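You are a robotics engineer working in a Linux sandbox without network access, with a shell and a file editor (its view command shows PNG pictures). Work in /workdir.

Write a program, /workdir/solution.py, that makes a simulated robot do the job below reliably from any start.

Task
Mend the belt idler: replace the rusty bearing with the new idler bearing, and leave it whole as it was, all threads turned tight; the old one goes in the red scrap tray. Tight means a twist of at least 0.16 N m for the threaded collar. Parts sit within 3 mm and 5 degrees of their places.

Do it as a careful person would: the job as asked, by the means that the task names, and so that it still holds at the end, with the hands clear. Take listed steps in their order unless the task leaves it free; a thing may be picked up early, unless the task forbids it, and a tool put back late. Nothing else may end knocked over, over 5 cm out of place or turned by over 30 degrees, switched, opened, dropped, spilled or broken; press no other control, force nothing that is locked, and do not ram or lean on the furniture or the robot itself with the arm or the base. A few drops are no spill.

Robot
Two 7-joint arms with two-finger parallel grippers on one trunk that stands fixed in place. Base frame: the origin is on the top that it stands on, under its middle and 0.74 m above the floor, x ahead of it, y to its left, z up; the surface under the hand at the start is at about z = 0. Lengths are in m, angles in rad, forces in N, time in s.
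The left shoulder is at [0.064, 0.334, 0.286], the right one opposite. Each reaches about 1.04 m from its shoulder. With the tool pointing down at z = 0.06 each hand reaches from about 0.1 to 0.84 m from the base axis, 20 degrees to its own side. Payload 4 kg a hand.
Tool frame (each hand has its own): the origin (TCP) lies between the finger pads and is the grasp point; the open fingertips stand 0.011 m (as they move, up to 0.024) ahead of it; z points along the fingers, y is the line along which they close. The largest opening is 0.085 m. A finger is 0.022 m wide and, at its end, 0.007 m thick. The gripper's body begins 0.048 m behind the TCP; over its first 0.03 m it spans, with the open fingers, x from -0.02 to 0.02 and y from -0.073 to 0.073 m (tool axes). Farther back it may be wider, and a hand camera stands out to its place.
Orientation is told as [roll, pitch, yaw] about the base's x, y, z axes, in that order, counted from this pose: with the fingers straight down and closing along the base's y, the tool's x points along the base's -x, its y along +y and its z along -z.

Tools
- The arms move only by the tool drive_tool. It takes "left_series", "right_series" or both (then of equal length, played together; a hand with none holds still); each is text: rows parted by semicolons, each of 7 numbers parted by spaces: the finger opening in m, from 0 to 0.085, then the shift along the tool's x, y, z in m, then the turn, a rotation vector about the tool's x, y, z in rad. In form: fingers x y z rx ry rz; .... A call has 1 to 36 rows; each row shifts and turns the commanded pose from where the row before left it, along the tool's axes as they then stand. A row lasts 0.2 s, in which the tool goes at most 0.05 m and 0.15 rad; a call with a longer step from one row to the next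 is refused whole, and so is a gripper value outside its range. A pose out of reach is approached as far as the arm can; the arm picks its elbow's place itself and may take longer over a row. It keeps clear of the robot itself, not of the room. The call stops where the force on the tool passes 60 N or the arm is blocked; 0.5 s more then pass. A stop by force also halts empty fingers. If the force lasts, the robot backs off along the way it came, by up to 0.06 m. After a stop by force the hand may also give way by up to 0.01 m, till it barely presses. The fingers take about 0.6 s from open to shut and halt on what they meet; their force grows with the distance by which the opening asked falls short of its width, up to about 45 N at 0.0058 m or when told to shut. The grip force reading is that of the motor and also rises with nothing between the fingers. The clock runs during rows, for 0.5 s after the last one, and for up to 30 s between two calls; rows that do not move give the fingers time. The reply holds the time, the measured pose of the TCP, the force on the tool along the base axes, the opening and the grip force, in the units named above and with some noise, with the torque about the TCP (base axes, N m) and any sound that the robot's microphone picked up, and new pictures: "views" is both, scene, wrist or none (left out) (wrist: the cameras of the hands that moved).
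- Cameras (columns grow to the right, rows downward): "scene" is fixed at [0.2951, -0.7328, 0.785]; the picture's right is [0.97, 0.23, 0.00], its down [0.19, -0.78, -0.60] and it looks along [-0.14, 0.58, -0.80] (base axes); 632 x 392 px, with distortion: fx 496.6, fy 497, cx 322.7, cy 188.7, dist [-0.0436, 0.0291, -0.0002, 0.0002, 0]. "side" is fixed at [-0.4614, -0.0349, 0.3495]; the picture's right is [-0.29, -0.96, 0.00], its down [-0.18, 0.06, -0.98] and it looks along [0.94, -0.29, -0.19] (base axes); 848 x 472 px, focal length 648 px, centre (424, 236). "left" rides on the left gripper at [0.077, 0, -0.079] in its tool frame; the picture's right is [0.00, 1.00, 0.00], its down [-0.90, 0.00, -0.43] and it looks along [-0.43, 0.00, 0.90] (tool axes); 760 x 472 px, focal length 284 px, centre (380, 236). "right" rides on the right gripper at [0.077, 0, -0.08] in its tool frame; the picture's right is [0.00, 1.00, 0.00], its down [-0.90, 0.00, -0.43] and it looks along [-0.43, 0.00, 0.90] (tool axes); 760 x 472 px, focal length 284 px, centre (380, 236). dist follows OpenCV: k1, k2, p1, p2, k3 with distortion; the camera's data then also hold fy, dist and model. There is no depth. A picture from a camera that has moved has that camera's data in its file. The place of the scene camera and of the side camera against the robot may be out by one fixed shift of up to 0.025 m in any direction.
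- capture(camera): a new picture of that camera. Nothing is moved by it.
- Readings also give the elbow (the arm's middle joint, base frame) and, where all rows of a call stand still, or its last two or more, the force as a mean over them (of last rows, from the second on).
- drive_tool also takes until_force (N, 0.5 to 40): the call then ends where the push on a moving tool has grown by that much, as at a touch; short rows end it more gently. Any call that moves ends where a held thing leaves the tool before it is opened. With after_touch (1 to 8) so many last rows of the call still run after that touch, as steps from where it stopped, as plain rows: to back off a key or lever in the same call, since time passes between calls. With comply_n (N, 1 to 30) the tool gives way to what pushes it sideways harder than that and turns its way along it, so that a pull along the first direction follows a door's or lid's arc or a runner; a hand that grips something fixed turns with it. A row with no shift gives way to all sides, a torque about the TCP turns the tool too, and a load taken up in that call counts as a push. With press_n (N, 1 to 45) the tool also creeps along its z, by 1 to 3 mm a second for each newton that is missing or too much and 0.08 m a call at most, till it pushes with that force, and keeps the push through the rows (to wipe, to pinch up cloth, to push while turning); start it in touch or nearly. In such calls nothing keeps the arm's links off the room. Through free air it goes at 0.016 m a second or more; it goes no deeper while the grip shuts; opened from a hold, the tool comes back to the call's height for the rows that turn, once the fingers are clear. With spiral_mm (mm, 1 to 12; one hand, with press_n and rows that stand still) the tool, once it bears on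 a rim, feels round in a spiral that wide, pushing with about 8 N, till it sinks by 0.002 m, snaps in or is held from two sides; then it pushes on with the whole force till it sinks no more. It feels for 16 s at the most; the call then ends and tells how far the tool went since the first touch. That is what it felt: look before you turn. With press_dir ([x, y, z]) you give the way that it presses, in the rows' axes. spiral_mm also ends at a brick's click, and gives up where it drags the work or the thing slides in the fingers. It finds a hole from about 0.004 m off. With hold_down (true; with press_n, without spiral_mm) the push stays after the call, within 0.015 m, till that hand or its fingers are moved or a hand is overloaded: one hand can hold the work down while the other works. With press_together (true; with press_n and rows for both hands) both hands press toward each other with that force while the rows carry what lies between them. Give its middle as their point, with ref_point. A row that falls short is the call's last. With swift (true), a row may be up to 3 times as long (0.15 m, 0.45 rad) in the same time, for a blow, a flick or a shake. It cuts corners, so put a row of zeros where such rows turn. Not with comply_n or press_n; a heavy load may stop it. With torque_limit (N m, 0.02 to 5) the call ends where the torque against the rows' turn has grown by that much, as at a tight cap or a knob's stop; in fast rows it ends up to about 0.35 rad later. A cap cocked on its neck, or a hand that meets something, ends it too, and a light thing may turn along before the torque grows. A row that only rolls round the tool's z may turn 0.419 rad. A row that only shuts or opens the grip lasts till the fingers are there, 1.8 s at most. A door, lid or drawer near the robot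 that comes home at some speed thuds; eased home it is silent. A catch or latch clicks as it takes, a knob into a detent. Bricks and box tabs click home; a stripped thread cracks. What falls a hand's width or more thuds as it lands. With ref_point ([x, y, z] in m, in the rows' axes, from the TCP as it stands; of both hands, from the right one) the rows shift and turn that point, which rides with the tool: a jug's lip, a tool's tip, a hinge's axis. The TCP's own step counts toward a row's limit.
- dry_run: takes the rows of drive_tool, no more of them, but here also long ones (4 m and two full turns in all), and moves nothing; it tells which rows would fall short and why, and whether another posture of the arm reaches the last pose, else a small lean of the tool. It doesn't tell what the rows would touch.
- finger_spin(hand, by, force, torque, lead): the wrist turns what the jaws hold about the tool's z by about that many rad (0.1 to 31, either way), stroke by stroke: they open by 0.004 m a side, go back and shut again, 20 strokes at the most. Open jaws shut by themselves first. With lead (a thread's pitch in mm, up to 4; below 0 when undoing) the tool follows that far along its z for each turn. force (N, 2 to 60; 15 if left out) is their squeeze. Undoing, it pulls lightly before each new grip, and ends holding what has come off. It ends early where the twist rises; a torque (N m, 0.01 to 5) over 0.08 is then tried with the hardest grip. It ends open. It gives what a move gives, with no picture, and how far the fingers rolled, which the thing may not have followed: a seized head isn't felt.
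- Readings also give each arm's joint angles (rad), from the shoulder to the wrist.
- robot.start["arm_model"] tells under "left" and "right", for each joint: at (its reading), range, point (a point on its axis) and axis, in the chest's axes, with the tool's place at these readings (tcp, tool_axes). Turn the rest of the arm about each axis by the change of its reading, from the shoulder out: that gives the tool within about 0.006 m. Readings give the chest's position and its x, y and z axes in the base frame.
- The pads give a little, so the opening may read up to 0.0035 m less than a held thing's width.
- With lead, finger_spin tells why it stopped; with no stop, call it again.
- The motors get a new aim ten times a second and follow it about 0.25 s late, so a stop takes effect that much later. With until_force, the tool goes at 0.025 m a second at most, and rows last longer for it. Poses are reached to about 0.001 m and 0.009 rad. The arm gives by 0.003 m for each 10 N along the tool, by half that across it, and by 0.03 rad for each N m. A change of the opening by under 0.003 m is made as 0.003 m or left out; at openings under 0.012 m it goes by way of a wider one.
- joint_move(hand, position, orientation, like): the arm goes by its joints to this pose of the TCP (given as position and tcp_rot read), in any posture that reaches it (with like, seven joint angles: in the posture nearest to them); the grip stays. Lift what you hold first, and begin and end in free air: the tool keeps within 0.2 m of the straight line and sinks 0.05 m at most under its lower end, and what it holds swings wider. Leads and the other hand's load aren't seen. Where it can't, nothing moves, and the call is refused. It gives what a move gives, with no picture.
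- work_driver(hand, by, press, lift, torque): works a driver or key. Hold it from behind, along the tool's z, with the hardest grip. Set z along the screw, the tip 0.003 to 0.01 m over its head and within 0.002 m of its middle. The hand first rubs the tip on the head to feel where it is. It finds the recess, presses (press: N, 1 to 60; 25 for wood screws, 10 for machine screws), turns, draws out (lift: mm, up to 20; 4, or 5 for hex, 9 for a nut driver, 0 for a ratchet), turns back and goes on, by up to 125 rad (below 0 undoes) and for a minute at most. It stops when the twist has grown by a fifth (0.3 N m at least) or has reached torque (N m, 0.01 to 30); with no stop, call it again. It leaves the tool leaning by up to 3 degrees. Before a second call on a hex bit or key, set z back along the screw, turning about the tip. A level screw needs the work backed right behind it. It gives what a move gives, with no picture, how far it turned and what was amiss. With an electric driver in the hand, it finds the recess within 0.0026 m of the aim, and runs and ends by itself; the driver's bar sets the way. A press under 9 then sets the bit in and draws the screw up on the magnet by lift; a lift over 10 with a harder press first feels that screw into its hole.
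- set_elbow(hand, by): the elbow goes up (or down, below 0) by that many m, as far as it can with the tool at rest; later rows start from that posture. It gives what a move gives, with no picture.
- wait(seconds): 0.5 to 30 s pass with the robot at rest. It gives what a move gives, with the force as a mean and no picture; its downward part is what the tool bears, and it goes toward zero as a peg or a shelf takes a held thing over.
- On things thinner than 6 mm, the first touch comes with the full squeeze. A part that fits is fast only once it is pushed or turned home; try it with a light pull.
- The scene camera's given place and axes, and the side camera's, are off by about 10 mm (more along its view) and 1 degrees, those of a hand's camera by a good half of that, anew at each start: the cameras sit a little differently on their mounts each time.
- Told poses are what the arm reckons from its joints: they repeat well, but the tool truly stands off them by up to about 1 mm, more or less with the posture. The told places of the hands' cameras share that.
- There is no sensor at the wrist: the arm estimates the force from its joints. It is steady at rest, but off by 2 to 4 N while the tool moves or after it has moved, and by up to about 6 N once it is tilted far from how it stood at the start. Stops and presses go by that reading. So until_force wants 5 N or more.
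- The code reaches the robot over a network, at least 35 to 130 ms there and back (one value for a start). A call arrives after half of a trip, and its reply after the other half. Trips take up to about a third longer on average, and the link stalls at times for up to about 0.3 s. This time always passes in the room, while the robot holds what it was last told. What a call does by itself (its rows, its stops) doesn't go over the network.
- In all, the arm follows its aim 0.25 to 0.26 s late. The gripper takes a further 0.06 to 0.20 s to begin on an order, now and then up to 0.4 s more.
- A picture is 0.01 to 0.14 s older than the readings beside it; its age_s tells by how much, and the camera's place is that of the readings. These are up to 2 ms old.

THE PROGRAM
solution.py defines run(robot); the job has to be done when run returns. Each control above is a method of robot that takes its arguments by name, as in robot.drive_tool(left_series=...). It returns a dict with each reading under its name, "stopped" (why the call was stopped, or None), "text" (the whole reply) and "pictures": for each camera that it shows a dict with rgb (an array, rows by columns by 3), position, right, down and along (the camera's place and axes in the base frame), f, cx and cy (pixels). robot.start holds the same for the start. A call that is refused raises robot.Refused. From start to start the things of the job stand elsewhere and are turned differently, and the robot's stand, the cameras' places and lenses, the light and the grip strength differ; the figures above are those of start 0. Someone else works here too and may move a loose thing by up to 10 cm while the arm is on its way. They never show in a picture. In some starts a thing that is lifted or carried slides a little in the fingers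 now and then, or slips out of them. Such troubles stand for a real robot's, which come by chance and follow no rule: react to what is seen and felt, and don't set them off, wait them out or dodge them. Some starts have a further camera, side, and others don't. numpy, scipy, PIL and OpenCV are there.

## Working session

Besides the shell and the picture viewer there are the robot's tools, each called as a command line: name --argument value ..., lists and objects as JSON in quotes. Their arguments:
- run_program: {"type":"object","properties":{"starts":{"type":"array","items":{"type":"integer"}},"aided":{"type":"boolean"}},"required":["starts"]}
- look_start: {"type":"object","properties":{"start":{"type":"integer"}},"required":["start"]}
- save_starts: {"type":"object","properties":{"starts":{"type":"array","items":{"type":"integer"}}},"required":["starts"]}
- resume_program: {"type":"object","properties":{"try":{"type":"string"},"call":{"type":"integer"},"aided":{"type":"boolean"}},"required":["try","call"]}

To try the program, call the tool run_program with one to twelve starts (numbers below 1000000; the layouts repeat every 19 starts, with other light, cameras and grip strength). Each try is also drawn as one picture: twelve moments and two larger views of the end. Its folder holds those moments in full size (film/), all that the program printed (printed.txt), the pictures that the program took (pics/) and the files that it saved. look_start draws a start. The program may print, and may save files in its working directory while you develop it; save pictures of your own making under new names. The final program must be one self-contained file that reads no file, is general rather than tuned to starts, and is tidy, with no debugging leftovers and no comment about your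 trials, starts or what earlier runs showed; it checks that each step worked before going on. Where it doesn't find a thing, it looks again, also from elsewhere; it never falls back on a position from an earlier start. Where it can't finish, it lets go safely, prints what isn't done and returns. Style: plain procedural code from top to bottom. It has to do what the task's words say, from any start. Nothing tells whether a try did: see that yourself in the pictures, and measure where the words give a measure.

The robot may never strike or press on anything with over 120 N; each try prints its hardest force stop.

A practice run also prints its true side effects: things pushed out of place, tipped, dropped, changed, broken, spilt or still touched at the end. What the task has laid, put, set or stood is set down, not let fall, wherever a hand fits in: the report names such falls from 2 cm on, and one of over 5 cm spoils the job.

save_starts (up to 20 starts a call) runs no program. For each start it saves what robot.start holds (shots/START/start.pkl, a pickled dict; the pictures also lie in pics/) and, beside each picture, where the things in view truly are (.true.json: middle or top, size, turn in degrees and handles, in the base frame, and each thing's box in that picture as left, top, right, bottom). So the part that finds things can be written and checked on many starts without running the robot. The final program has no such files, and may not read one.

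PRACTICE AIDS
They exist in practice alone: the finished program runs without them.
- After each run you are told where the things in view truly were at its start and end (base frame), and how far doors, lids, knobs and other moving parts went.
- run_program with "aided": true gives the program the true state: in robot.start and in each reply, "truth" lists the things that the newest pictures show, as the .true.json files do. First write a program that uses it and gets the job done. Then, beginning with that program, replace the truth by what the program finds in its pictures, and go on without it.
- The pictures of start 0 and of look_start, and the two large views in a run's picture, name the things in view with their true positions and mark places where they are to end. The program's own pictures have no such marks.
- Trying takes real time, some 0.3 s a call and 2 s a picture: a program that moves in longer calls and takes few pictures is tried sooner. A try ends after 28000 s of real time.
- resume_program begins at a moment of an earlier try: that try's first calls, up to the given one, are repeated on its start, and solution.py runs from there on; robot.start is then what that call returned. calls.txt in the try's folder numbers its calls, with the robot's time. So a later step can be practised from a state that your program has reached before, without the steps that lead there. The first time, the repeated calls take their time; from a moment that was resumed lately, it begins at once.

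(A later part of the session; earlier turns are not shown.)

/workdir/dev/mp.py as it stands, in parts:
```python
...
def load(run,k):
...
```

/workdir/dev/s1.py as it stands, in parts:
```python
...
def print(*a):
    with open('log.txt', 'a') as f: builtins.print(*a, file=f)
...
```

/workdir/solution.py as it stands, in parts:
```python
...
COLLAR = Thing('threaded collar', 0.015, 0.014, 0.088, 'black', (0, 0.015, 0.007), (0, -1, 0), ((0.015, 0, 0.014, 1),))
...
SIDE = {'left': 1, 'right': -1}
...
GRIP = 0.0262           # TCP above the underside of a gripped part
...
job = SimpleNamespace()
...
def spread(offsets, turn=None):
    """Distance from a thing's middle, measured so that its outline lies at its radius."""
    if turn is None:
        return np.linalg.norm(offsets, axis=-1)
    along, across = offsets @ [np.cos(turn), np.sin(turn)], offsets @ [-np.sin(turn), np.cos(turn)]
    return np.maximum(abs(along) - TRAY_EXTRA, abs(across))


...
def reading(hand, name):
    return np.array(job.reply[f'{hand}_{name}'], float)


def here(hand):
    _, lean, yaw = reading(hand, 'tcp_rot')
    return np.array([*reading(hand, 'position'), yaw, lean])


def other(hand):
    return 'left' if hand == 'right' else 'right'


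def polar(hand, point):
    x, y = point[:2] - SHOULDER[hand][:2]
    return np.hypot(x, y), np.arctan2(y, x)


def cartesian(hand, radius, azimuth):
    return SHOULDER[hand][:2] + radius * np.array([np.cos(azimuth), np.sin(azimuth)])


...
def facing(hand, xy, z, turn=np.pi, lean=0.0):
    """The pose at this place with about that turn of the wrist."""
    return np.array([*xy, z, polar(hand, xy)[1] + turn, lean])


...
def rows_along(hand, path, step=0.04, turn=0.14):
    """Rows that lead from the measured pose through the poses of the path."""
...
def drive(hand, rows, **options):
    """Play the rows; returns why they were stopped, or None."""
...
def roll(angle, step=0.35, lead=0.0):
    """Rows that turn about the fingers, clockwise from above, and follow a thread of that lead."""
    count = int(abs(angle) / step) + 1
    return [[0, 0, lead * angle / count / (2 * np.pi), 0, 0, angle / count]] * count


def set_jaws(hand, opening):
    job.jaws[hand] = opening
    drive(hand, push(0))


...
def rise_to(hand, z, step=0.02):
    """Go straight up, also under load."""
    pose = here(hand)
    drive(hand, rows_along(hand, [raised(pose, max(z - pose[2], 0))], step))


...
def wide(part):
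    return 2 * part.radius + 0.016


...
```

View /workdir/runs/029_start107/film.png

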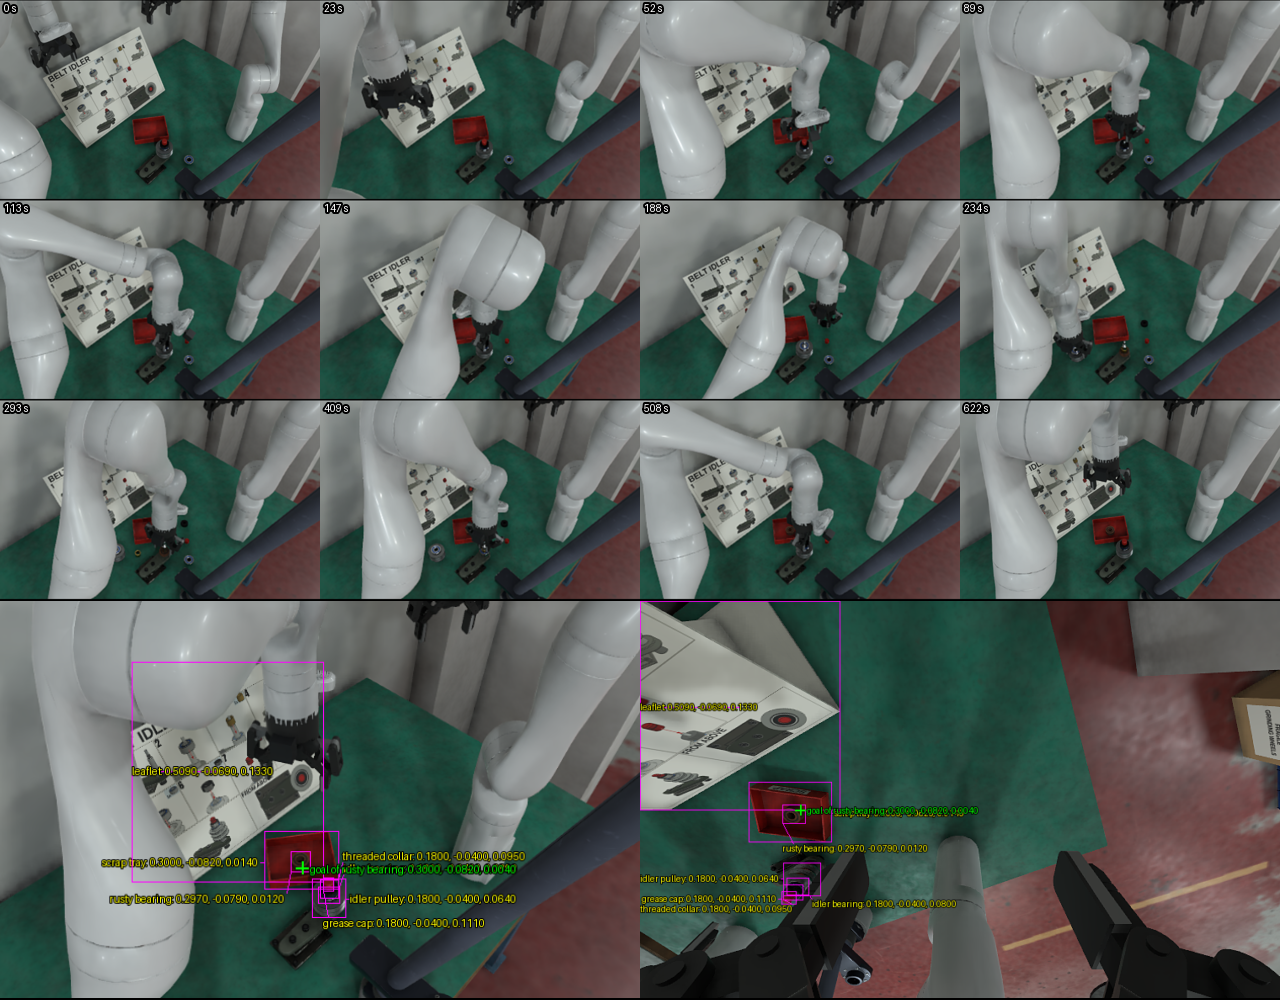

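```bash
cd /workdir; cp solution.py dev/final_029.py; cat > dev/x22.py <<'EOF'


def run(robot):
    job.robot, job.reply = robot, robot.start
    job.jaws = {hand: 0.085 for hand in SIDE}
    def angle(hand):
        T = [t for c in (hand, 'scene') for t in robot.capture(camera=c).get('truth', []) if 'collar' in t['name']]
        return T[0] if T else None
    t = angle('left') or angle('right')
    job.axis = axis = np.array(t['centre'][:2])
    job.main = hand = min(SIDE, key=lambda hand: abs(polar(hand, axis)[0] - 0.47))
    if spread(here(other(hand))[:2] - axis) < 0.35:
        o = other(hand); drive(o, rows_along(o, [facing(o, cartesian(o, 0.3, -0.9 if o == 'right' else 0.9), 0.36)]))
    drive(hand, rows_along(hand, [facing(hand, axis, 0.25), facing(hand, axis, 0.16)]))
    set_jaws(hand, wide(COLLAR))
    drive(hand, rows_along(hand, [facing(hand, axis, 0.088 + GRIP + 0.001)], 0.01))
    key = [k for k in t if 'turn' in k][0]
    for way in (1, -1):
        set_jaws(hand, wide(COLLAR)); zero = reading(hand, 'wrist_torque')[2]
        set_jaws(hand, 0)
        out = []
        for k in range(6):
            drive(hand, roll(way * 0.06, 0.021))
            a = angle(hand)
            out.append('%.2f@%s' % (reading(hand, 'wrist_torque')[2] - zero, a and a[key]))
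        set_jaws(hand, wide(COLLAR))
        print('tighten' if way > 0 else 'undo', 'from', t[key], *out, 'open %.2f' % (reading(hand, 'wrist_torque')[2] - zero))
    rise_to(hand, 0.2)
EOF
cat dev/x22.py >> solution.py; python3 -m py_compile solution.py
```

```text
(no output)
```

resume_program --try "029_start108" --call 427 --aided true

```text
start 108: the program crashed; ended at 680 s after 6 calls; force stops 0; side effects: none; picture: runs/030_start108/film.png
truly, at the start (base frame, m): idler bearing middle [0.212, 0.03, 0.008], turned 80.0 degrees; idler pulley middle [0.18, 0.06, 0.064], turned -90.0 degrees; idler bearing middle [0.18, 0.06, 0.08], turned -90.0 degrees; threaded collar middle [0.18, 0.06, 0.095], turned -90.0 degrees; grease cap middle [0.18, 0.06, 0.111], turned -90.0 degrees; red scrap tray top [0.305, -0.131, 0.004], turned 100.0 degrees; leaflet middle [0.494, 0.049, 0.133], turned -92.0 degrees; scrap tray middle [0.305, -0.131, 0.014], turned 100.0 degrees
truly, at the end (base frame, m): idler bearing middle [0.18, 0.06, 0.048], turned 17.0 degrees; idler pulley middle [0.18, 0.06, 0.064], turned -28.0 degrees; idler bearing middle [0.18, 0.06, 0.08], turned 23.0 degrees; threaded collar middle [0.18, 0.06, 0.095], turned 106.0 degrees; grease cap middle [0.18, 0.06, 0.111], turned -91.0 degrees; rusty bearing middle [0.303, -0.121, 0.012], turned 4.0 degrees; red scrap tray top [0.305, -0.131, 0.004], turned 100.0 degrees; scrap tray middle [0.305, -0.131, 0.014], turned 100.0 degrees; leaflet middle [0.494, 0.049, 0.133], turned -92.0 degrees
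Traceback (most recent call last):
  File "solution.py", line 1137, in run
    key = [k for k in t if 'turn' in k][0]
          ~~~~~~~~~~~~~~~~~~~~~~~~~~~~~^^^
IndexError: list index out of range
```

resume_program --try "029_start109" --call 515 --aided true

```text
start 109: the program crashed; ended at 819 s after 6 calls; force stops 0; side effects: none; picture: runs/031_start109/film.png
truly, at the start (base frame, m): idler bearing middle [0.326, -0.195, 0.008], turned -5.0 degrees; idler pulley middle [0.226, -0.255, 0.064], turned -45.0 degrees; idler bearing middle [0.226, -0.255, 0.08], turned -45.0 degrees; threaded collar middle [0.226, -0.255, 0.095], turned -45.0 degrees; grease cap middle [0.226, -0.255, 0.111], turned -45.0 degrees; red scrap tray top [0.389, -0.488, 0.004], turned -45.0 degrees; leaflet middle [0.436, -0.07, 0.133], turned -51.0 degrees; scrap tray middle [0.389, -0.488, 0.014], turned -45.0 degrees
truly, at the end (base frame, m): idler bearing middle [0.227, -0.255, 0.048], turned 23.0 degrees; idler pulley middle [0.226, -0.255, 0.064], turned -44.0 degrees; idler bearing middle [0.226, -0.255, 0.08], turned -1.0 degrees; threaded collar middle [0.226, -0.255, 0.095], turned 159.0 degrees; grease cap middle [0.226, -0.255, 0.111], turned -44.0 degrees; rusty bearing middle [0.382, -0.478, 0.012], turned 113.0 degrees; red scrap tray top [0.389, -0.488, 0.004], turned -45.0 degrees; leaflet middle [0.436, -0.07, 0.133], turned -51.0 degrees; scrap tray middle [0.389, -0.488, 0.014], turned -45.0 degrees
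Traceback (most recent call last):
  File "solution.py", line 1137, in run
    key = [k for k in t if 'turn' in k][0]
          ~~~~~~~~~~~~~~~~~~~~~~~~~~~~~^^^
IndexError: list index out of range
```

```bash
cd /workdir; python3 - <<'EOF'
import pickle
V=pickle.load(open('runs/028_start62/views.pkl','rb'))
print([t for t in V[6]['truth'] if 'collar' in t['name']])
EOF
```

```text
[{'name': 'threaded collar', 'centre': [0.226, -0.255, 0.095], 'size': [0.03, 0.03, 0.014], 'yaw': -45.0, 'tilt': 0, 'foot_top_z': [0.088, 0.102]}]
```

```bash
cd /workdir; sed -i "s/key = \[k for k in t if 'turn' in k\]\[0\]/key = 'yaw'/" dev/x22.py; cat dev/final_029.py dev/x22.py > solution.py; python3 -m py_compile solution.py
```

```text
(no output)
```

resume_program --try "029_start108" --call 427 --aided true

```text
start 108: the program ran to its end; ended at 706 s after 49 calls; force stops 0; side effects: none; picture: runs/032_start108/film.png
truly, at the start (base frame, m): idler bearing middle [0.212, 0.03, 0.008], turned 80.0 degrees; idler pulley middle [0.18, 0.06, 0.064], turned -90.0 degrees; idler bearing middle [0.18, 0.06, 0.08], turned -90.0 degrees; threaded collar middle [0.18, 0.06, 0.095], turned -90.0 degrees; grease cap middle [0.18, 0.06, 0.111], turned -90.0 degrees; red scrap tray top [0.305, -0.131, 0.004], turned 100.0 degrees; leaflet middle [0.494, 0.049, 0.133], turned -92.0 degrees; scrap tray middle [0.305, -0.131, 0.014], turned 100.0 degrees
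truly, at the end (base frame, m): idler bearing middle [0.18, 0.06, 0.048], turned 17.0 degrees; idler pulley middle [0.18, 0.06, 0.064], turned -28.0 degrees; idler bearing middle [0.18, 0.06, 0.08], turned 23.0 degrees; threaded collar middle [0.18, 0.06, 0.096], turned 127.0 degrees; grease cap middle [0.18, 0.06, 0.111], turned -91.0 degrees; rusty bearing middle [0.303, -0.121, 0.012], turned 4.0 degrees; red scrap tray top [0.305, -0.131, 0.004], turned 100.0 degrees; scrap tray middle [0.305, -0.131, 0.014], turned 100.0 degrees; leaflet middle [0.494, 0.049, 0.133], turned -92.0 degrees
tighten from 106.0 0.40@106.0 0.57@106.0 0.45@106.0 0.38@106.0 0.27@106.0 0.25@106.0 open 0.03
undo from 106.0 -0.24@109.0 -0.34@112.0 -0.21@116.0 -0.19@119.0 -0.23@123.0 -0.17@126.0 open -0.06
```

resume_program --try "029_start109" --call 515 --aided true

```text
start 109: the program ran to its end; ended at 844 s after 49 calls; force stops 0; side effects: none; picture: runs/033_start109/film.png
truly, at the start (base frame, m): idler bearing middle [0.326, -0.195, 0.008], turned -5.0 degrees; idler pulley middle [0.226, -0.255, 0.064], turned -45.0 degrees; idler bearing middle [0.226, -0.255, 0.08], turned -45.0 degrees; threaded collar middle [0.226, -0.255, 0.095], turned -45.0 degrees; grease cap middle [0.226, -0.255, 0.111], turned -45.0 degrees; red scrap tray top [0.389, -0.488, 0.004], turned -45.0 degrees; leaflet middle [0.436, -0.07, 0.133], turned -51.0 degrees; scrap tray middle [0.389, -0.488, 0.014], turned -45.0 degrees
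truly, at the end (base frame, m): idler pulley middle [0.226, -0.255, 0.064], turned -44.0 degrees; idler bearing middle [0.226, -0.255, 0.08], turned -1.0 degrees; threaded collar middle [0.226, -0.255, 0.096], turned 180.0 degrees; grease cap middle [0.226, -0.255, 0.111], turned -44.0 degrees; rusty bearing middle [0.382, -0.478, 0.012], turned 113.0 degrees; red scrap tray top [0.389, -0.488, 0.004], turned -45.0 degrees; leaflet middle [0.436, -0.07, 0.133], turned -51.0 degrees; scrap tray middle [0.389, -0.488, 0.014], turned -45.0 degrees
tighten from 159.0 0.46@159.0 0.60@159.0 0.52@159.0 0.52@159.0 0.49@159.0 0.45@159.0 open 0.25
undo from 159.0 -0.28@162.0 -0.27@166.0 -0.27@169.0 -0.22@173.0 -0.21@176.0 -0.11@180.0 open 0.03
```

```bash
cd /workdir; cp dev/final_029.py solution.py; cmp solution.py runs/029_start100/solution.py && echo same; cat > dev/cap.py <<'EOF'
import sys,glob,os
for d in sorted(glob.glob('/workdir/runs/%s_*'%sys.argv[1])):
    L=[l.split() for l in open(d+'/calls.txt') if l[0].isdigit()]
    C=[(int(l[0]),float(l[1])) for l in L if l[3]=='capture']
    print(d[-8:],len(C),' '.join('%d'%t for n,t in C[11:]), '|', open(d+'/printed.txt').read().strip())
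EOF
python3 dev/cap.py 029; ls runs/029_start105/pics | head -70 | tr '\n' ' '
```

```text
same
start100 34 76 180 185 189 237 279 338 350 400 429 479 615 647 659 663 666 671 676 682 685 690 699 709 | 
start101 22 77 183 228 270 319 330 379 408 446 584 616 | 
start102 27 83 197 244 287 341 353 361 372 423 456 496 655 694 699 710 728 | 
start103 23 80 192 232 237 280 332 343 404 435 473 614 648 | 
start104 24 78 187 227 270 319 330 340 354 404 433 471 605 641 | 
start105 30 73 180 223 269 319 332 341 356 404 436 475 493 500 504 509 516 526 670 702 | 
start106 26 76 183 186 246 291 344 354 404 433 472 603 636 643 654 671 | 
start107 22 79 184 231 275 325 335 384 413 450 585 619 | 
start108 27 76 182 223 265 317 349 362 366 417 420 425 455 493 499 637 670 | 
start109 44 77 188 230 271 330 341 391 421 459 469 475 480 484 491 514 525 534 539 545 552 563 702 736 746 751 756 760 766 772 775 784 797 808 | 
000_left.json 000_left.png 000_right.json 000_right.png 000_scene.json 000_scene.png 000_side.json 000_side.png 004_right.json 004_right.png 009_left.json 009_left.png 014_right.json 014_right.png 019_left.json 019_left.png 027_right.json 027_right.png 033_right.json 033_right.png 037_right.json 037_right.png 042_right.json 042_right.png 047_right.json 047_right.png 051_right.json 051_right.png 056_right.json 056_right.png 076_right.json 076_right.png 148_right.json 148_right.png 174_right.json 174_right.png 201_right.json 201_right.png 228_right.json 228_right.png 237_right.json 237_right.png 247_right.json 247_right.png 257_right.json 257_right.png 285_right.json 285_right.png 307_right.json 307_right.png 336_right.json 336_right.png 354_right.json 354_right.png 359_right.json 359_right.png 363_right.json 363_right.png 367_right.json 367_right.png 373_right.json 373_right.png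 378_right.json 378_right.png 474_right.json 474_right.png 503_right.json 503_right.png 
```

run_program --starts '[110,111,112,113,114,115,116,117,118,119]' --aided false

```text
start 110: the program ran to its end; ended at 685 s after 443 calls; force stops 0; side effects: none; picture: runs/034_start110/film.png
truly, at the start (base frame, m): idler bearing middle [0.195, -0.196, 0.008], turned -148.0 degrees; idler pulley middle [0.156, -0.184, 0.064], turned -45.0 degrees; idler bearing middle [0.156, -0.184, 0.08], turned -45.0 degrees; threaded collar middle [0.156, -0.184, 0.095], turned -45.0 degrees; grease cap middle [0.156, -0.184, 0.111], turned -45.0 degrees; rusty bearing middle [0.156, -0.184, 0.048], turned -45.0 degrees; red scrap tray top [0.318, -0.417, 0.004], turned -45.0 degrees; leaflet middle [0.366, -0.04, 0.133], turned -25.0 degrees; scrap tray middle [0.318, -0.417, 0.014], turned -45.0 degrees
truly, at the end (base frame, m): idler bearing middle [0.156, -0.184, 0.048], turned -70.0 degrees; idler pulley middle [0.156, -0.184, 0.064], turned -45.0 degrees; idler bearing middle [0.156, -0.184, 0.08], turned -55.0 degrees; threaded collar middle [0.156, -0.184, 0.095], turned -121.0 degrees; grease cap middle [0.156, -0.184, 0.111], turned 33.0 degrees; rusty bearing middle [0.309, -0.406, 0.012], turned -141.0 degrees; red scrap tray top [0.318, -0.417, 0.004], turned -45.0 degrees; scrap tray middle [0.318, -0.417, 0.014], turned -45.0 degrees; leaflet middle [0.366, -0.04, 0.133], turned -25.0 degrees

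start 111: the program ran to its end; ended at 910 s after 580 calls; force stops 0; side effects: none; picture: runs/034_start111/film.png
truly, at the start (base frame, m): idler bearing middle [0.074, 0.045, 0.008], turned -7.0 degrees; idler pulley middle [0.18, 0.06, 0.064], turned -90.0 degrees; idler bearing middle [0.18, 0.06, 0.08], turned -90.0 degrees; threaded collar middle [0.18, 0.06, 0.095], turned -90.0 degrees; grease cap middle [0.18, 0.06, 0.111], turned -90.0 degrees; red scrap tray top [0.246, -0.095, 0.004], turned 100.0 degrees; leaflet middle [0.496, 0.149, 0.133], turned -86.0 degrees; scrap tray middle [0.246, -0.095, 0.014], turned 100.0 degrees
truly, at the end (base frame, m): idler bearing middle [0.18, 0.06, 0.048], turned -97.0 degrees; idler pulley middle [0.18, 0.06, 0.064], turned -30.0 degrees; idler bearing middle [0.18, 0.06, 0.08], turned 25.0 degrees; threaded collar middle [0.18, 0.06, 0.095], turned -23.0 degrees; grease cap middle [0.18, 0.06, 0.111], turned 14.0 degrees; rusty bearing middle [0.248, -0.094, 0.012], turned -130.0 degrees; red scrap tray top [0.246, -0.095, 0.004], turned 100.0 degrees; scrap tray middle [0.246, -0.095, 0.014], turned 100.0 degrees; leaflet middle [0.496, 0.149, 0.133], turned -86.0 degrees

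start 112: the program ran to its end; ended at 618 s after 399 calls; force stops 0; side effects: none; picture: runs/034_start112/film.png
truly, at the start (base frame, m): idler bearing middle [0.146, 0.006, 0.008], turned -116.0 degrees; idler pulley middle [0.18, 0.06, 0.064], turned -90.0 degrees; idler bearing middle [0.18, 0.06, 0.08], turned -90.0 degrees; threaded collar middle [0.18, 0.06, 0.095], turned -90.0 degrees; grease cap middle [0.18, 0.06, 0.111], turned -90.0 degrees; red scrap tray top [0.317, -0.11, 0.004], turned 97.0 degrees; leaflet middle [0.501, 0.062, 0.133], turned -87.0 degrees; scrap tray middle [0.317, -0.11, 0.014], turned 97.0 degrees
truly, at the end (base frame, m): idler bearing middle [0.18, 0.06, 0.048], turned -70.0 degrees; idler pulley middle [0.179, 0.06, 0.064], turned -86.0 degrees; idler bearing middle [0.18, 0.06, 0.08], turned -32.0 degrees; threaded collar middle [0.18, 0.06, 0.095], turned -177.0 degrees; grease cap middle [0.18, 0.06, 0.111], turned -91.0 degrees; rusty bearing middle [0.317, -0.095, 0.012], turned 5.0 degrees; red scrap tray top [0.317, -0.11, 0.004], turned 97.0 degrees; scrap tray middle [0.317, -0.11, 0.014], turned 97.0 degrees; leaflet middle [0.501, 0.062, 0.133], turned -87.0 degrees

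start 113: the program ran to its end; ended at 719 s after 481 calls; force stops 0; side effects: none; picture: runs/034_start113/film.png
truly, at the start (base frame, m): idler bearing middle [0.12, -0.051, 0.008], turned 42.0 degrees; idler pulley middle [0.07, -0.11, 0.064], turned 90.0 degrees; idler bearing middle [0.07, -0.11, 0.08], turned 90.0 degrees; threaded collar middle [0.07, -0.11, 0.095], turned 90.0 degrees; grease cap middle [0.07, -0.11, 0.111], turned 90.0 degrees; rusty bearing middle [0.07, -0.11, 0.048], turned 90.0 degrees; red scrap tray top [0.12, 0.17, 0.004], turned 90.0 degrees
truly, at the end (base frame, m): idler bearing middle [0.07, -0.11, 0.048], turned 35.0 degrees; idler pulley middle [0.071, -0.11, 0.064], turned 90.0 degrees; idler bearing middle [0.07, -0.11, 0.08], turned 88.0 degrees; threaded collar middle [0.07, -0.11, 0.095], turned 27.0 degrees; grease cap middle [0.07, -0.11, 0.111], turned 89.0 degrees; rusty bearing middle [0.119, 0.172, 0.012], turned -21.0 degrees; red scrap tray top [0.12, 0.17, 0.004], turned 90.0 degrees; scrap tray middle [0.12, 0.17, 0.014], turned 90.0 degrees

start 114: the program ran to its end; ended at 690 s after 441 calls; force stops 0; side effects: none; picture: runs/034_start114/film.png
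truly, at the start (base frame, m): idler bearing middle [0.354, -0.392, 0.008], turned 56.0 degrees; idler pulley middle [0.226, -0.255, 0.064], turned -45.0 degrees; idler bearing middle [0.226, -0.255, 0.08], turned -45.0 degrees; threaded collar middle [0.226, -0.255, 0.095], turned -45.0 degrees; grease cap middle [0.226, -0.255, 0.111], turned -45.0 degrees; red scrap tray top [0.301, -0.197, 0.004], turned -62.0 degrees; leaflet middle [0.376, 0.016, 0.133], turned -43.0 degrees; scrap tray middle [0.301, -0.197, 0.014], turned -62.0 degrees
truly, at the end (base frame, m): idler bearing middle [0.226, -0.255, 0.048], turned 50.0 degrees; idler pulley middle [0.226, -0.254, 0.064], turned -42.0 degrees; idler bearing middle [0.226, -0.255, 0.08], turned -80.0 degrees; threaded collar middle [0.226, -0.255, 0.095], turned -111.0 degrees; grease cap middle [0.226, -0.255, 0.111], turned -42.0 degrees; rusty bearing middle [0.305, -0.196, 0.012], turned -69.0 degrees; red scrap tray top [0.301, -0.197, 0.004], turned -62.0 degrees; scrap tray middle [0.301, -0.197, 0.014], turned -62.0 degrees; leaflet middle [0.376, 0.016, 0.133], turned -43.0 degrees

start 115: the program ran to its end; ended at 742 s after 472 calls; force stops 0; side effects: none; picture: runs/034_start115/film.png
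truly, at the start (base frame, m): idler bearing middle [0.27, 0.14, 0.008], turned -85.0 degrees; idler pulley middle [0.18, 0.11, 0.064], turned -90.0 degrees; idler bearing middle [0.18, 0.11, 0.08], turned -90.0 degrees; threaded collar middle [0.18, 0.11, 0.095], turned -90.0 degrees; grease cap middle [0.18, 0.11, 0.111], turned -90.0 degrees; red scrap tray top [0.13, -0.17, 0.004], turned -90.0 degrees; leaflet middle [0.489, 0.124, 0.133], turned -89.0 degrees
truly, at the end (base frame, m): idler bearing middle [0.18, 0.11, 0.048], turned -69.0 degrees; idler pulley middle [0.18, 0.11, 0.064], turned -91.0 degrees; idler bearing middle [0.18, 0.11, 0.08], turned -59.0 degrees; threaded collar middle [0.18, 0.11, 0.095], turned -163.0 degrees; grease cap middle [0.18, 0.11, 0.111], turned -91.0 degrees; rusty bearing middle [0.132, -0.171, 0.012], turned -16.0 degrees; red scrap tray top [0.13, -0.17, 0.004], turned -90.0 degrees; scrap tray middle [0.13, -0.17, 0.014], turned -90.0 degrees; leaflet middle [0.489, 0.124, 0.133], turned -89.0 degrees

start 116: the program ran to its end; ended at 653 s after 393 calls; force stops 0; side effects: none; picture: runs/034_start116/film.png
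truly, at the start (base frame, m): idler bearing middle [0.185, 0.092, 0.008], turned -72.0 degrees; idler pulley middle [0.18, 0.16, 0.064], turned -90.0 degrees; idler bearing middle [0.18, 0.16, 0.08], turned -90.0 degrees; threaded collar middle [0.18, 0.16, 0.095], turned -90.0 degrees; grease cap middle [0.18, 0.16, 0.111], turned -90.0 degrees; rusty bearing middle [0.18, 0.16, 0.048], turned -90.0 degrees; red scrap tray top [0.163, -0.078, 0.004], turned 110.0 degrees; leaflet middle [0.462, 0.213, 0.133], turned -81.0 degrees; scrap tray middle [0.163, -0.078, 0.014], turned 110.0 degrees
truly, at the end (base frame, m): idler bearing middle [0.18, 0.16, 0.048], turned -55.0 degrees; idler pulley middle [0.18, 0.16, 0.064], turned -91.0 degrees; idler bearing middle [0.18, 0.16, 0.08], turned -54.0 degrees; threaded collar middle [0.18, 0.16, 0.095], turned -160.0 degrees; grease cap middle [0.18, 0.16, 0.111], turned -90.0 degrees; rusty bearing middle [0.166, -0.082, 0.012], turned -126.0 degrees; red scrap tray top [0.163, -0.078, 0.004], turned 110.0 degrees; scrap tray middle [0.163, -0.078, 0.014], turned 110.0 degrees; leaflet middle [0.462, 0.213, 0.133], turned -81.0 degrees

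start 117: the program ran to its end; ended at 699 s after 427 calls; force stops 0; side effects: none; picture: runs/034_start117/film.png
truly, at the start (base frame, m): idler bearing middle [0.108, 0.06, 0.008], turned 18.0 degrees; idler pulley middle [0.18, 0.16, 0.064], turned -90.0 degrees; idler bearing middle [0.18, 0.16, 0.08], turned -90.0 degrees; threaded collar middle [0.18, 0.16, 0.095], turned -90.0 degrees; grease cap middle [0.18, 0.16, 0.111], turned -90.0 degrees; rusty bearing middle [0.18, 0.16, 0.048], turned -90.0 degrees; red scrap tray top [0.13, -0.12, 0.004], turned -90.0 degrees; leaflet middle [0.509, 0.075, 0.133], turned -92.0 degrees
truly, at the end (base frame, m): idler bearing middle [0.18, 0.16, 0.048], turned 20.0 degrees; idler pulley middle [0.18, 0.16, 0.064], turned -66.0 degrees; idler bearing middle [0.18, 0.16, 0.08], turned -52.0 degrees; threaded collar middle [0.18, 0.16, 0.095], turned -160.0 degrees; grease cap middle [0.18, 0.16, 0.111], turned -155.0 degrees; rusty bearing middle [0.122, -0.126, 0.012], turned 21.0 degrees; red scrap tray top [0.13, -0.12, 0.004], turned -90.0 degrees; scrap tray middle [0.13, -0.12, 0.014], turned -90.0 degrees; leaflet middle [0.509, 0.075, 0.133], turned -92.0 degrees

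start 118: the program ran to its end; ended at 751 s after 463 calls; force stops 0; side effects: none; picture: runs/034_start118/film.png
truly, at the start (base frame, m): idler bearing middle [0.39, -0.238, 0.008], turned -131.0 degrees; idler pulley middle [0.226, -0.255, 0.064], turned -45.0 degrees; idler bearing middle [0.226, -0.255, 0.08], turned -45.0 degrees; threaded collar middle [0.226, -0.255, 0.095], turned -45.0 degrees; grease cap middle [0.226, -0.255, 0.111], turned -45.0 degrees; red scrap tray top [0.389, -0.488, 0.004], turned -45.0 degrees; leaflet middle [0.511, -0.129, 0.133], turned -39.0 degrees; scrap tray middle [0.389, -0.488, 0.014], turned -45.0 degrees
truly, at the end (base frame, m): idler bearing middle [0.226, -0.255, 0.048], turned -85.0 degrees; idler pulley middle [0.226, -0.255, 0.064], turned -38.0 degrees; idler bearing middle [0.227, -0.255, 0.08], turned -49.0 degrees; threaded collar middle [0.226, -0.255, 0.095], turned -108.0 degrees; grease cap middle [0.226, -0.255, 0.111], turned -44.0 degrees; rusty bearing middle [0.381, -0.476, 0.012], turned -72.0 degrees; red scrap tray top [0.389, -0.488, 0.004], turned -45.0 degrees; scrap tray middle [0.389, -0.488, 0.014], turned -45.0 degrees; leaflet middle [0.511, -0.129, 0.133], turned -39.0 degrees

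start 119: the program ran to its end; ended at 735 s after 472 calls; force stops 0; side effects: none; picture: runs/034_start119/film.png
truly, at the start (base frame, m): idler bearing middle [0.188, -0.327, 0.008], turned 77.0 degrees; idler pulley middle [0.226, -0.255, 0.064], turned -45.0 degrees; idler bearing middle [0.226, -0.255, 0.08], turned -45.0 degrees; threaded collar middle [0.226, -0.255, 0.095], turned -45.0 degrees; grease cap middle [0.226, -0.255, 0.111], turned -45.0 degrees; rusty bearing middle [0.226, -0.255, 0.048], turned -45.0 degrees; red scrap tray top [0.389, -0.488, 0.004], turned -45.0 degrees; leaflet middle [0.349, -0.082, 0.133], turned -32.0 degrees; scrap tray middle [0.389, -0.488, 0.014], turned -45.0 degrees
truly, at the end (base frame, m): idler bearing middle [0.227, -0.255, 0.048], turned -20.0 degrees; idler pulley middle [0.226, -0.255, 0.064], turned -40.0 degrees; idler bearing middle [0.226, -0.255, 0.08], turned -59.0 degrees; threaded collar middle [0.226, -0.255, 0.095], turned -124.0 degrees; grease cap middle [0.226, -0.255, 0.111], turned -44.0 degrees; rusty bearing middle [0.392, -0.492, 0.012], turned -5.0 degrees; red scrap tray top [0.389, -0.488, 0.004], turned -45.0 degrees; scrap tray middle [0.389, -0.488, 0.014], turned -45.0 degrees; leaflet middle [0.349, -0.082, 0.133], turned -32.0 degrees
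```

```bash
cd /workdir; cmp solution.py dev/final_029.py && echo same; python3 dev/cap.py 034; cat > dev/sheet.py <<'EOF'
import sys,glob,cv2,numpy as np
d='/workdir/runs/'+sys.argv[1]; lo,hi=float(sys.argv[2]),float(sys.argv[3])
T={int(l.split()[0]):float(l.split()[1]) for l in open(d+'/calls.txt') if l[0].isdigit()}
ims=[]
for f in sorted(glob.glob(d+'/pics/*.png')):
    n=int(f.split('/')[-1].split('_')[0])
    if n and lo<=T[n]<=hi:
        im=cv2.resize(cv2.imread(f),(380,236),interpolation=cv2.INTER_AREA)
        cv2.putText(im,'#%d %ds %s'%(n,T[n],f.split('_')[-1][0]),(4,16),0,0.55,(0,255,255),2); ims.append(im)
while len(ims)%5: ims.append(ims[0]*0)
cv2.imwrite('/workdir/view/%s.png'%(sys.argv[4] if len(sys.argv)>4 else 'sheet'),np.vstack([np.hstack(ims[k:k+5]) for k in range(0,len(ims),5)]))
print(len(ims))
EOF
python3 dev/sheet.py 034_start111 70 1000
```

```text
same
start110 27 80 185 225 265 313 326 335 345 406 434 483 616 650 654 664 683 | 
start111 49 81 188 228 269 319 336 343 350 356 364 376 391 395 399 450 480 518 522 528 533 538 543 564 577 583 591 595 599 604 611 641 655 661 668 674 684 867 907 | 
start112 23 74 183 222 261 316 330 380 384 412 448 583 616 | 
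start113 32 77 182 223 263 317 327 374 403 441 573 617 627 633 637 642 648 654 686 691 705 717 | 
start114 26 74 181 228 269 322 333 344 348 357 367 429 458 493 646 687 | 
start115 29 78 214 258 299 352 362 434 463 501 647 679 684 694 702 713 719 728 740 | 
start116 22 81 193 237 279 332 342 393 423 462 617 650 | 
start117 26 86 197 238 281 334 347 353 404 435 489 628 666 670 684 696 | 
start118 32 77 183 241 283 336 349 412 451 489 645 677 690 697 700 705 711 717 720 726 738 748 | 
start119 35 78 185 189 251 293 346 359 409 440 480 613 646 660 670 680 685 689 694 699 705 709 714 723 733 | Traceback (most recent call last):
  File "/workdir/dev/sheet.py", line 7, in <module>
    if n and lo<=T[n]<=hi:
                 ~^^^
KeyError: 600
```

View /workdir/view/sheet.png

```text
The path /workdir/view/sheet.png does not exist. Please provide a valid path.
```

```bash
cd /workdir; cat > dev/sheet.py <<'EOF'
import sys,glob,cv2,numpy as np
d='/workdir/runs/'+sys.argv[1]; lo,hi=float(sys.argv[2]),float(sys.argv[3])
C=[(int(l.split()[0]),float(l.split()[1])) for l in open(d+'/calls.txt') if l[0].isdigit() and 'capture' in l]
F=[f for f in sorted(glob.glob(d+'/pics/*.png')) if not f.split('/')[-1].startswith('000')]
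assert len(F)==len(C),(len(F),len(C))
ims=[]
for f,(n,t) in zip(F,C):
    if lo<=t<=hi:
        im=cv2.resize(cv2.imread(f),(380,236),interpolation=cv2.INTER_AREA)
        cv2.putText(im,'#%d %ds %s'%(n,t,f.split('_')[-1][0]),(4,16),0,0.55,(0,255,255),2); ims.append(im)
while len(ims)%5: ims.append(ims[0]*0)
cv2.imwrite('/workdir/view/%s.png'%(sys.argv[4] if len(sys.argv)>4 else 'sheet'),np.vstack([np.hstack(ims[k:k+5]) for k in range(0,len(ims),5)]))
print(len(ims))
EOF
python3 dev/sheet.py 034_start111 315 1000
```

```text
35
```

View /workdir/view/sheet.png

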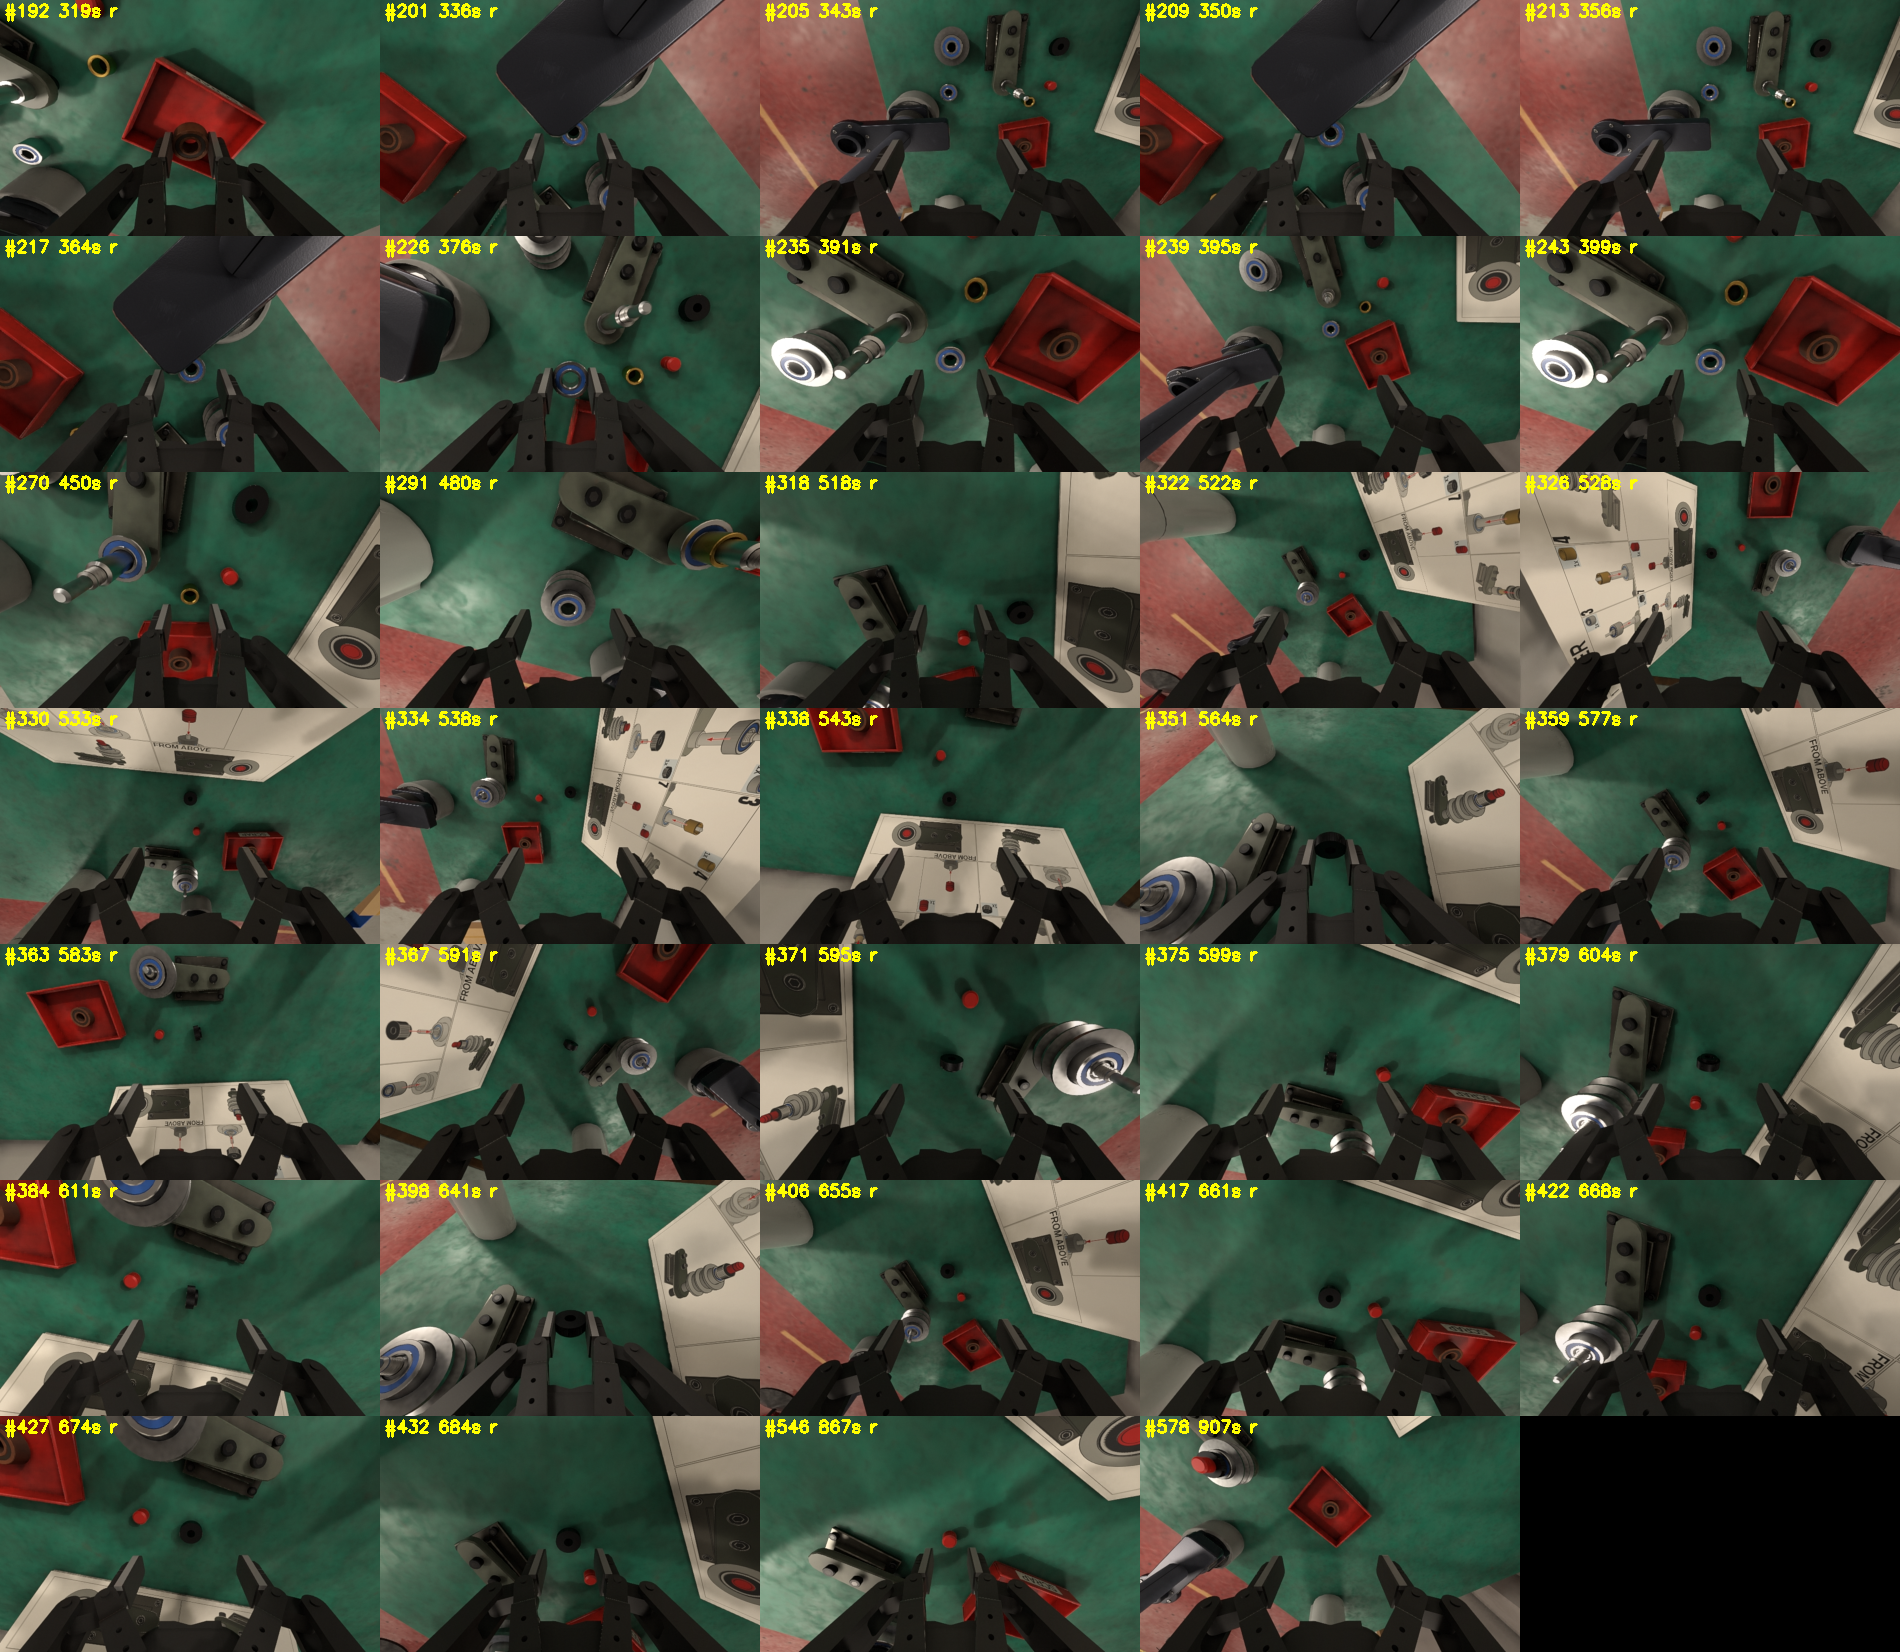

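```bash
cd /workdir; cat > solution.py <<'EOF'
def run(robot):
    seen = {}
    for c in ('right', 'left', 'scene'):
        for t in robot.capture(camera=c).get('truth', []):
            seen[t['name'] + str(t.get('centre'))] = t
    for t in seen.values():
        print(t['name'], t.get('centre'), 'tilt', t.get('tilt'))
EOF
sed -n '300,322p' runs/034_start111/calls.txt | tr '\n' ';'; ls runs/034_start111/pics/*.png | sed -n '29,42p'
```

```text
300 495.4 s drive_tool;301 496.4 s drive_tool;302 498.0 s drive_tool;303 498.2 s dry_run;304 499.4 s drive_tool;305 500.2 s drive_tool;306 504.0 s drive_tool;307 505.2 s drive_tool;308 506.4 s drive_tool;309 506.6 s dry_run;310 507.8 s drive_tool;311 508.6 s drive_tool;312 511.9 s drive_tool;313 513.1 s drive_tool;314 514.3 s drive_tool;315 515.0 s dry_run;316 517.0 s drive_tool;317 517.8 s drive_tool;318 518.0 s capture;319 518.4 s dry_run;320 521.4 s drive_tool;321 522.2 s drive_tool;322 522.3 s capture;runs/034_start111/pics/283_right.png
runs/034_start111/pics/312_right.png
runs/034_start111/pics/334_right.png
runs/034_start111/pics/362_right.png
runs/034_start111/pics/367_right.png
runs/034_start111/pics/371_right.png
runs/034_start111/pics/375_right.png
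runs/034_start111/pics/379_right.png
runs/034_start111/pics/383_right.png
runs/034_start111/pics/397_right.png
runs/034_start111/pics/405_right.png
runs/034_start111/pics/410_right.png
runs/034_start111/pics/414_right.png
runs/034_start111/pics/418_right.png
```

resume_program --try "034_start111" --call 318 --aided true

```text
start 111: the program ran to its end; ended at 518 s after 3 calls; force stops 0; side effects: none; picture: runs/035_start111/film.png
truly, at the start (base frame, m): idler bearing middle [0.074, 0.045, 0.008], turned -7.0 degrees; idler pulley middle [0.18, 0.06, 0.064], turned -90.0 degrees; idler bearing middle [0.18, 0.06, 0.08], turned -90.0 degrees; threaded collar middle [0.18, 0.06, 0.095], turned -90.0 degrees; grease cap middle [0.18, 0.06, 0.111], turned -90.0 degrees; red scrap tray top [0.246, -0.095, 0.004], turned 100.0 degrees; leaflet middle [0.496, 0.149, 0.133], turned -86.0 degrees; scrap tray middle [0.246, -0.095, 0.014], turned 100.0 degrees
truly, at the end (base frame, m): idler bearing middle [0.18, 0.06, 0.048], turned -97.0 degrees; idler pulley middle [0.18, 0.06, 0.064], turned -30.0 degrees; idler bearing middle [0.18, 0.06, 0.08], turned 25.0 degrees; threaded collar middle [0.357, 0.076, 0.007], turned -177.0 degrees; grease cap middle [0.279, 0.049, 0.008], turned -25.0 degrees; rusty bearing middle [0.248, -0.094, 0.012], turned -130.0 degrees; red scrap tray top [0.246, -0.095, 0.004], turned 100.0 degrees; leaflet middle [0.496, 0.149, 0.133], turned -86.0 degrees; scrap tray middle [0.246, -0.095, 0.014], turned 100.0 degrees
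idler bearing [0.18, 0.06, 0.048] tilt 0
idler pulley [0.18, 0.06, 0.064] tilt 0
idler bearing [0.18, 0.06, 0.08] tilt 0
threaded collar [0.357, 0.076, 0.007] tilt 0
grease cap [0.279, 0.049, 0.008] tilt 0
red scrap tray None tilt None
leaflet [0.496, 0.149, 0.133] tilt 0
scrap tray [0.246, -0.095, 0.014] tilt 0
rusty bearing [0.248, -0.094, 0.012] tilt 0
```

resume_program --try "034_start111" --call 580 --aided true

```text
start 111: the program ran to its end; ended at 910 s after 3 calls; force stops 0; side effects: none; picture: runs/036_start111/film.png
truly, at the start (base frame, m): idler bearing middle [0.074, 0.045, 0.008], turned -7.0 degrees; idler pulley middle [0.18, 0.06, 0.064], turned -90.0 degrees; idler bearing middle [0.18, 0.06, 0.08], turned -90.0 degrees; threaded collar middle [0.18, 0.06, 0.095], turned -90.0 degrees; grease cap middle [0.18, 0.06, 0.111], turned -90.0 degrees; red scrap tray top [0.246, -0.095, 0.004], turned 100.0 degrees; leaflet middle [0.496, 0.149, 0.133], turned -86.0 degrees; scrap tray middle [0.246, -0.095, 0.014], turned 100.0 degrees
truly, at the end (base frame, m): idler pulley middle [0.18, 0.06, 0.064], turned -30.0 degrees; idler bearing middle [0.18, 0.06, 0.08], turned 25.0 degrees; threaded collar middle [0.18, 0.06, 0.095], turned -23.0 degrees; grease cap middle [0.18, 0.06, 0.111], turned 14.0 degrees; rusty bearing middle [0.248, -0.094, 0.012], turned -130.0 degrees; red scrap tray top [0.246, -0.095, 0.004], turned 100.0 degrees; scrap tray middle [0.246, -0.095, 0.014], turned 100.0 degrees; leaflet middle [0.496, 0.149, 0.133], turned -86.0 degrees
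idler pulley [0.18, 0.06, 0.064] tilt 0
idler bearing [0.18, 0.06, 0.08] tilt 0
threaded collar [0.18, 0.06, 0.095] tilt 0
grease cap [0.18, 0.06, 0.111] tilt 0
rusty bearing [0.248, -0.094, 0.012] tilt 0
red scrap tray None tilt None
scrap tray [0.246, -0.095, 0.014] tilt 0
leaflet [0.496, 0.149, 0.133] tilt 0
```

```bash
cd /workdir; cp dev/final_029.py solution.py; cmp solution.py runs/034_start111/solution.py && echo restored
```

```text
restored
```

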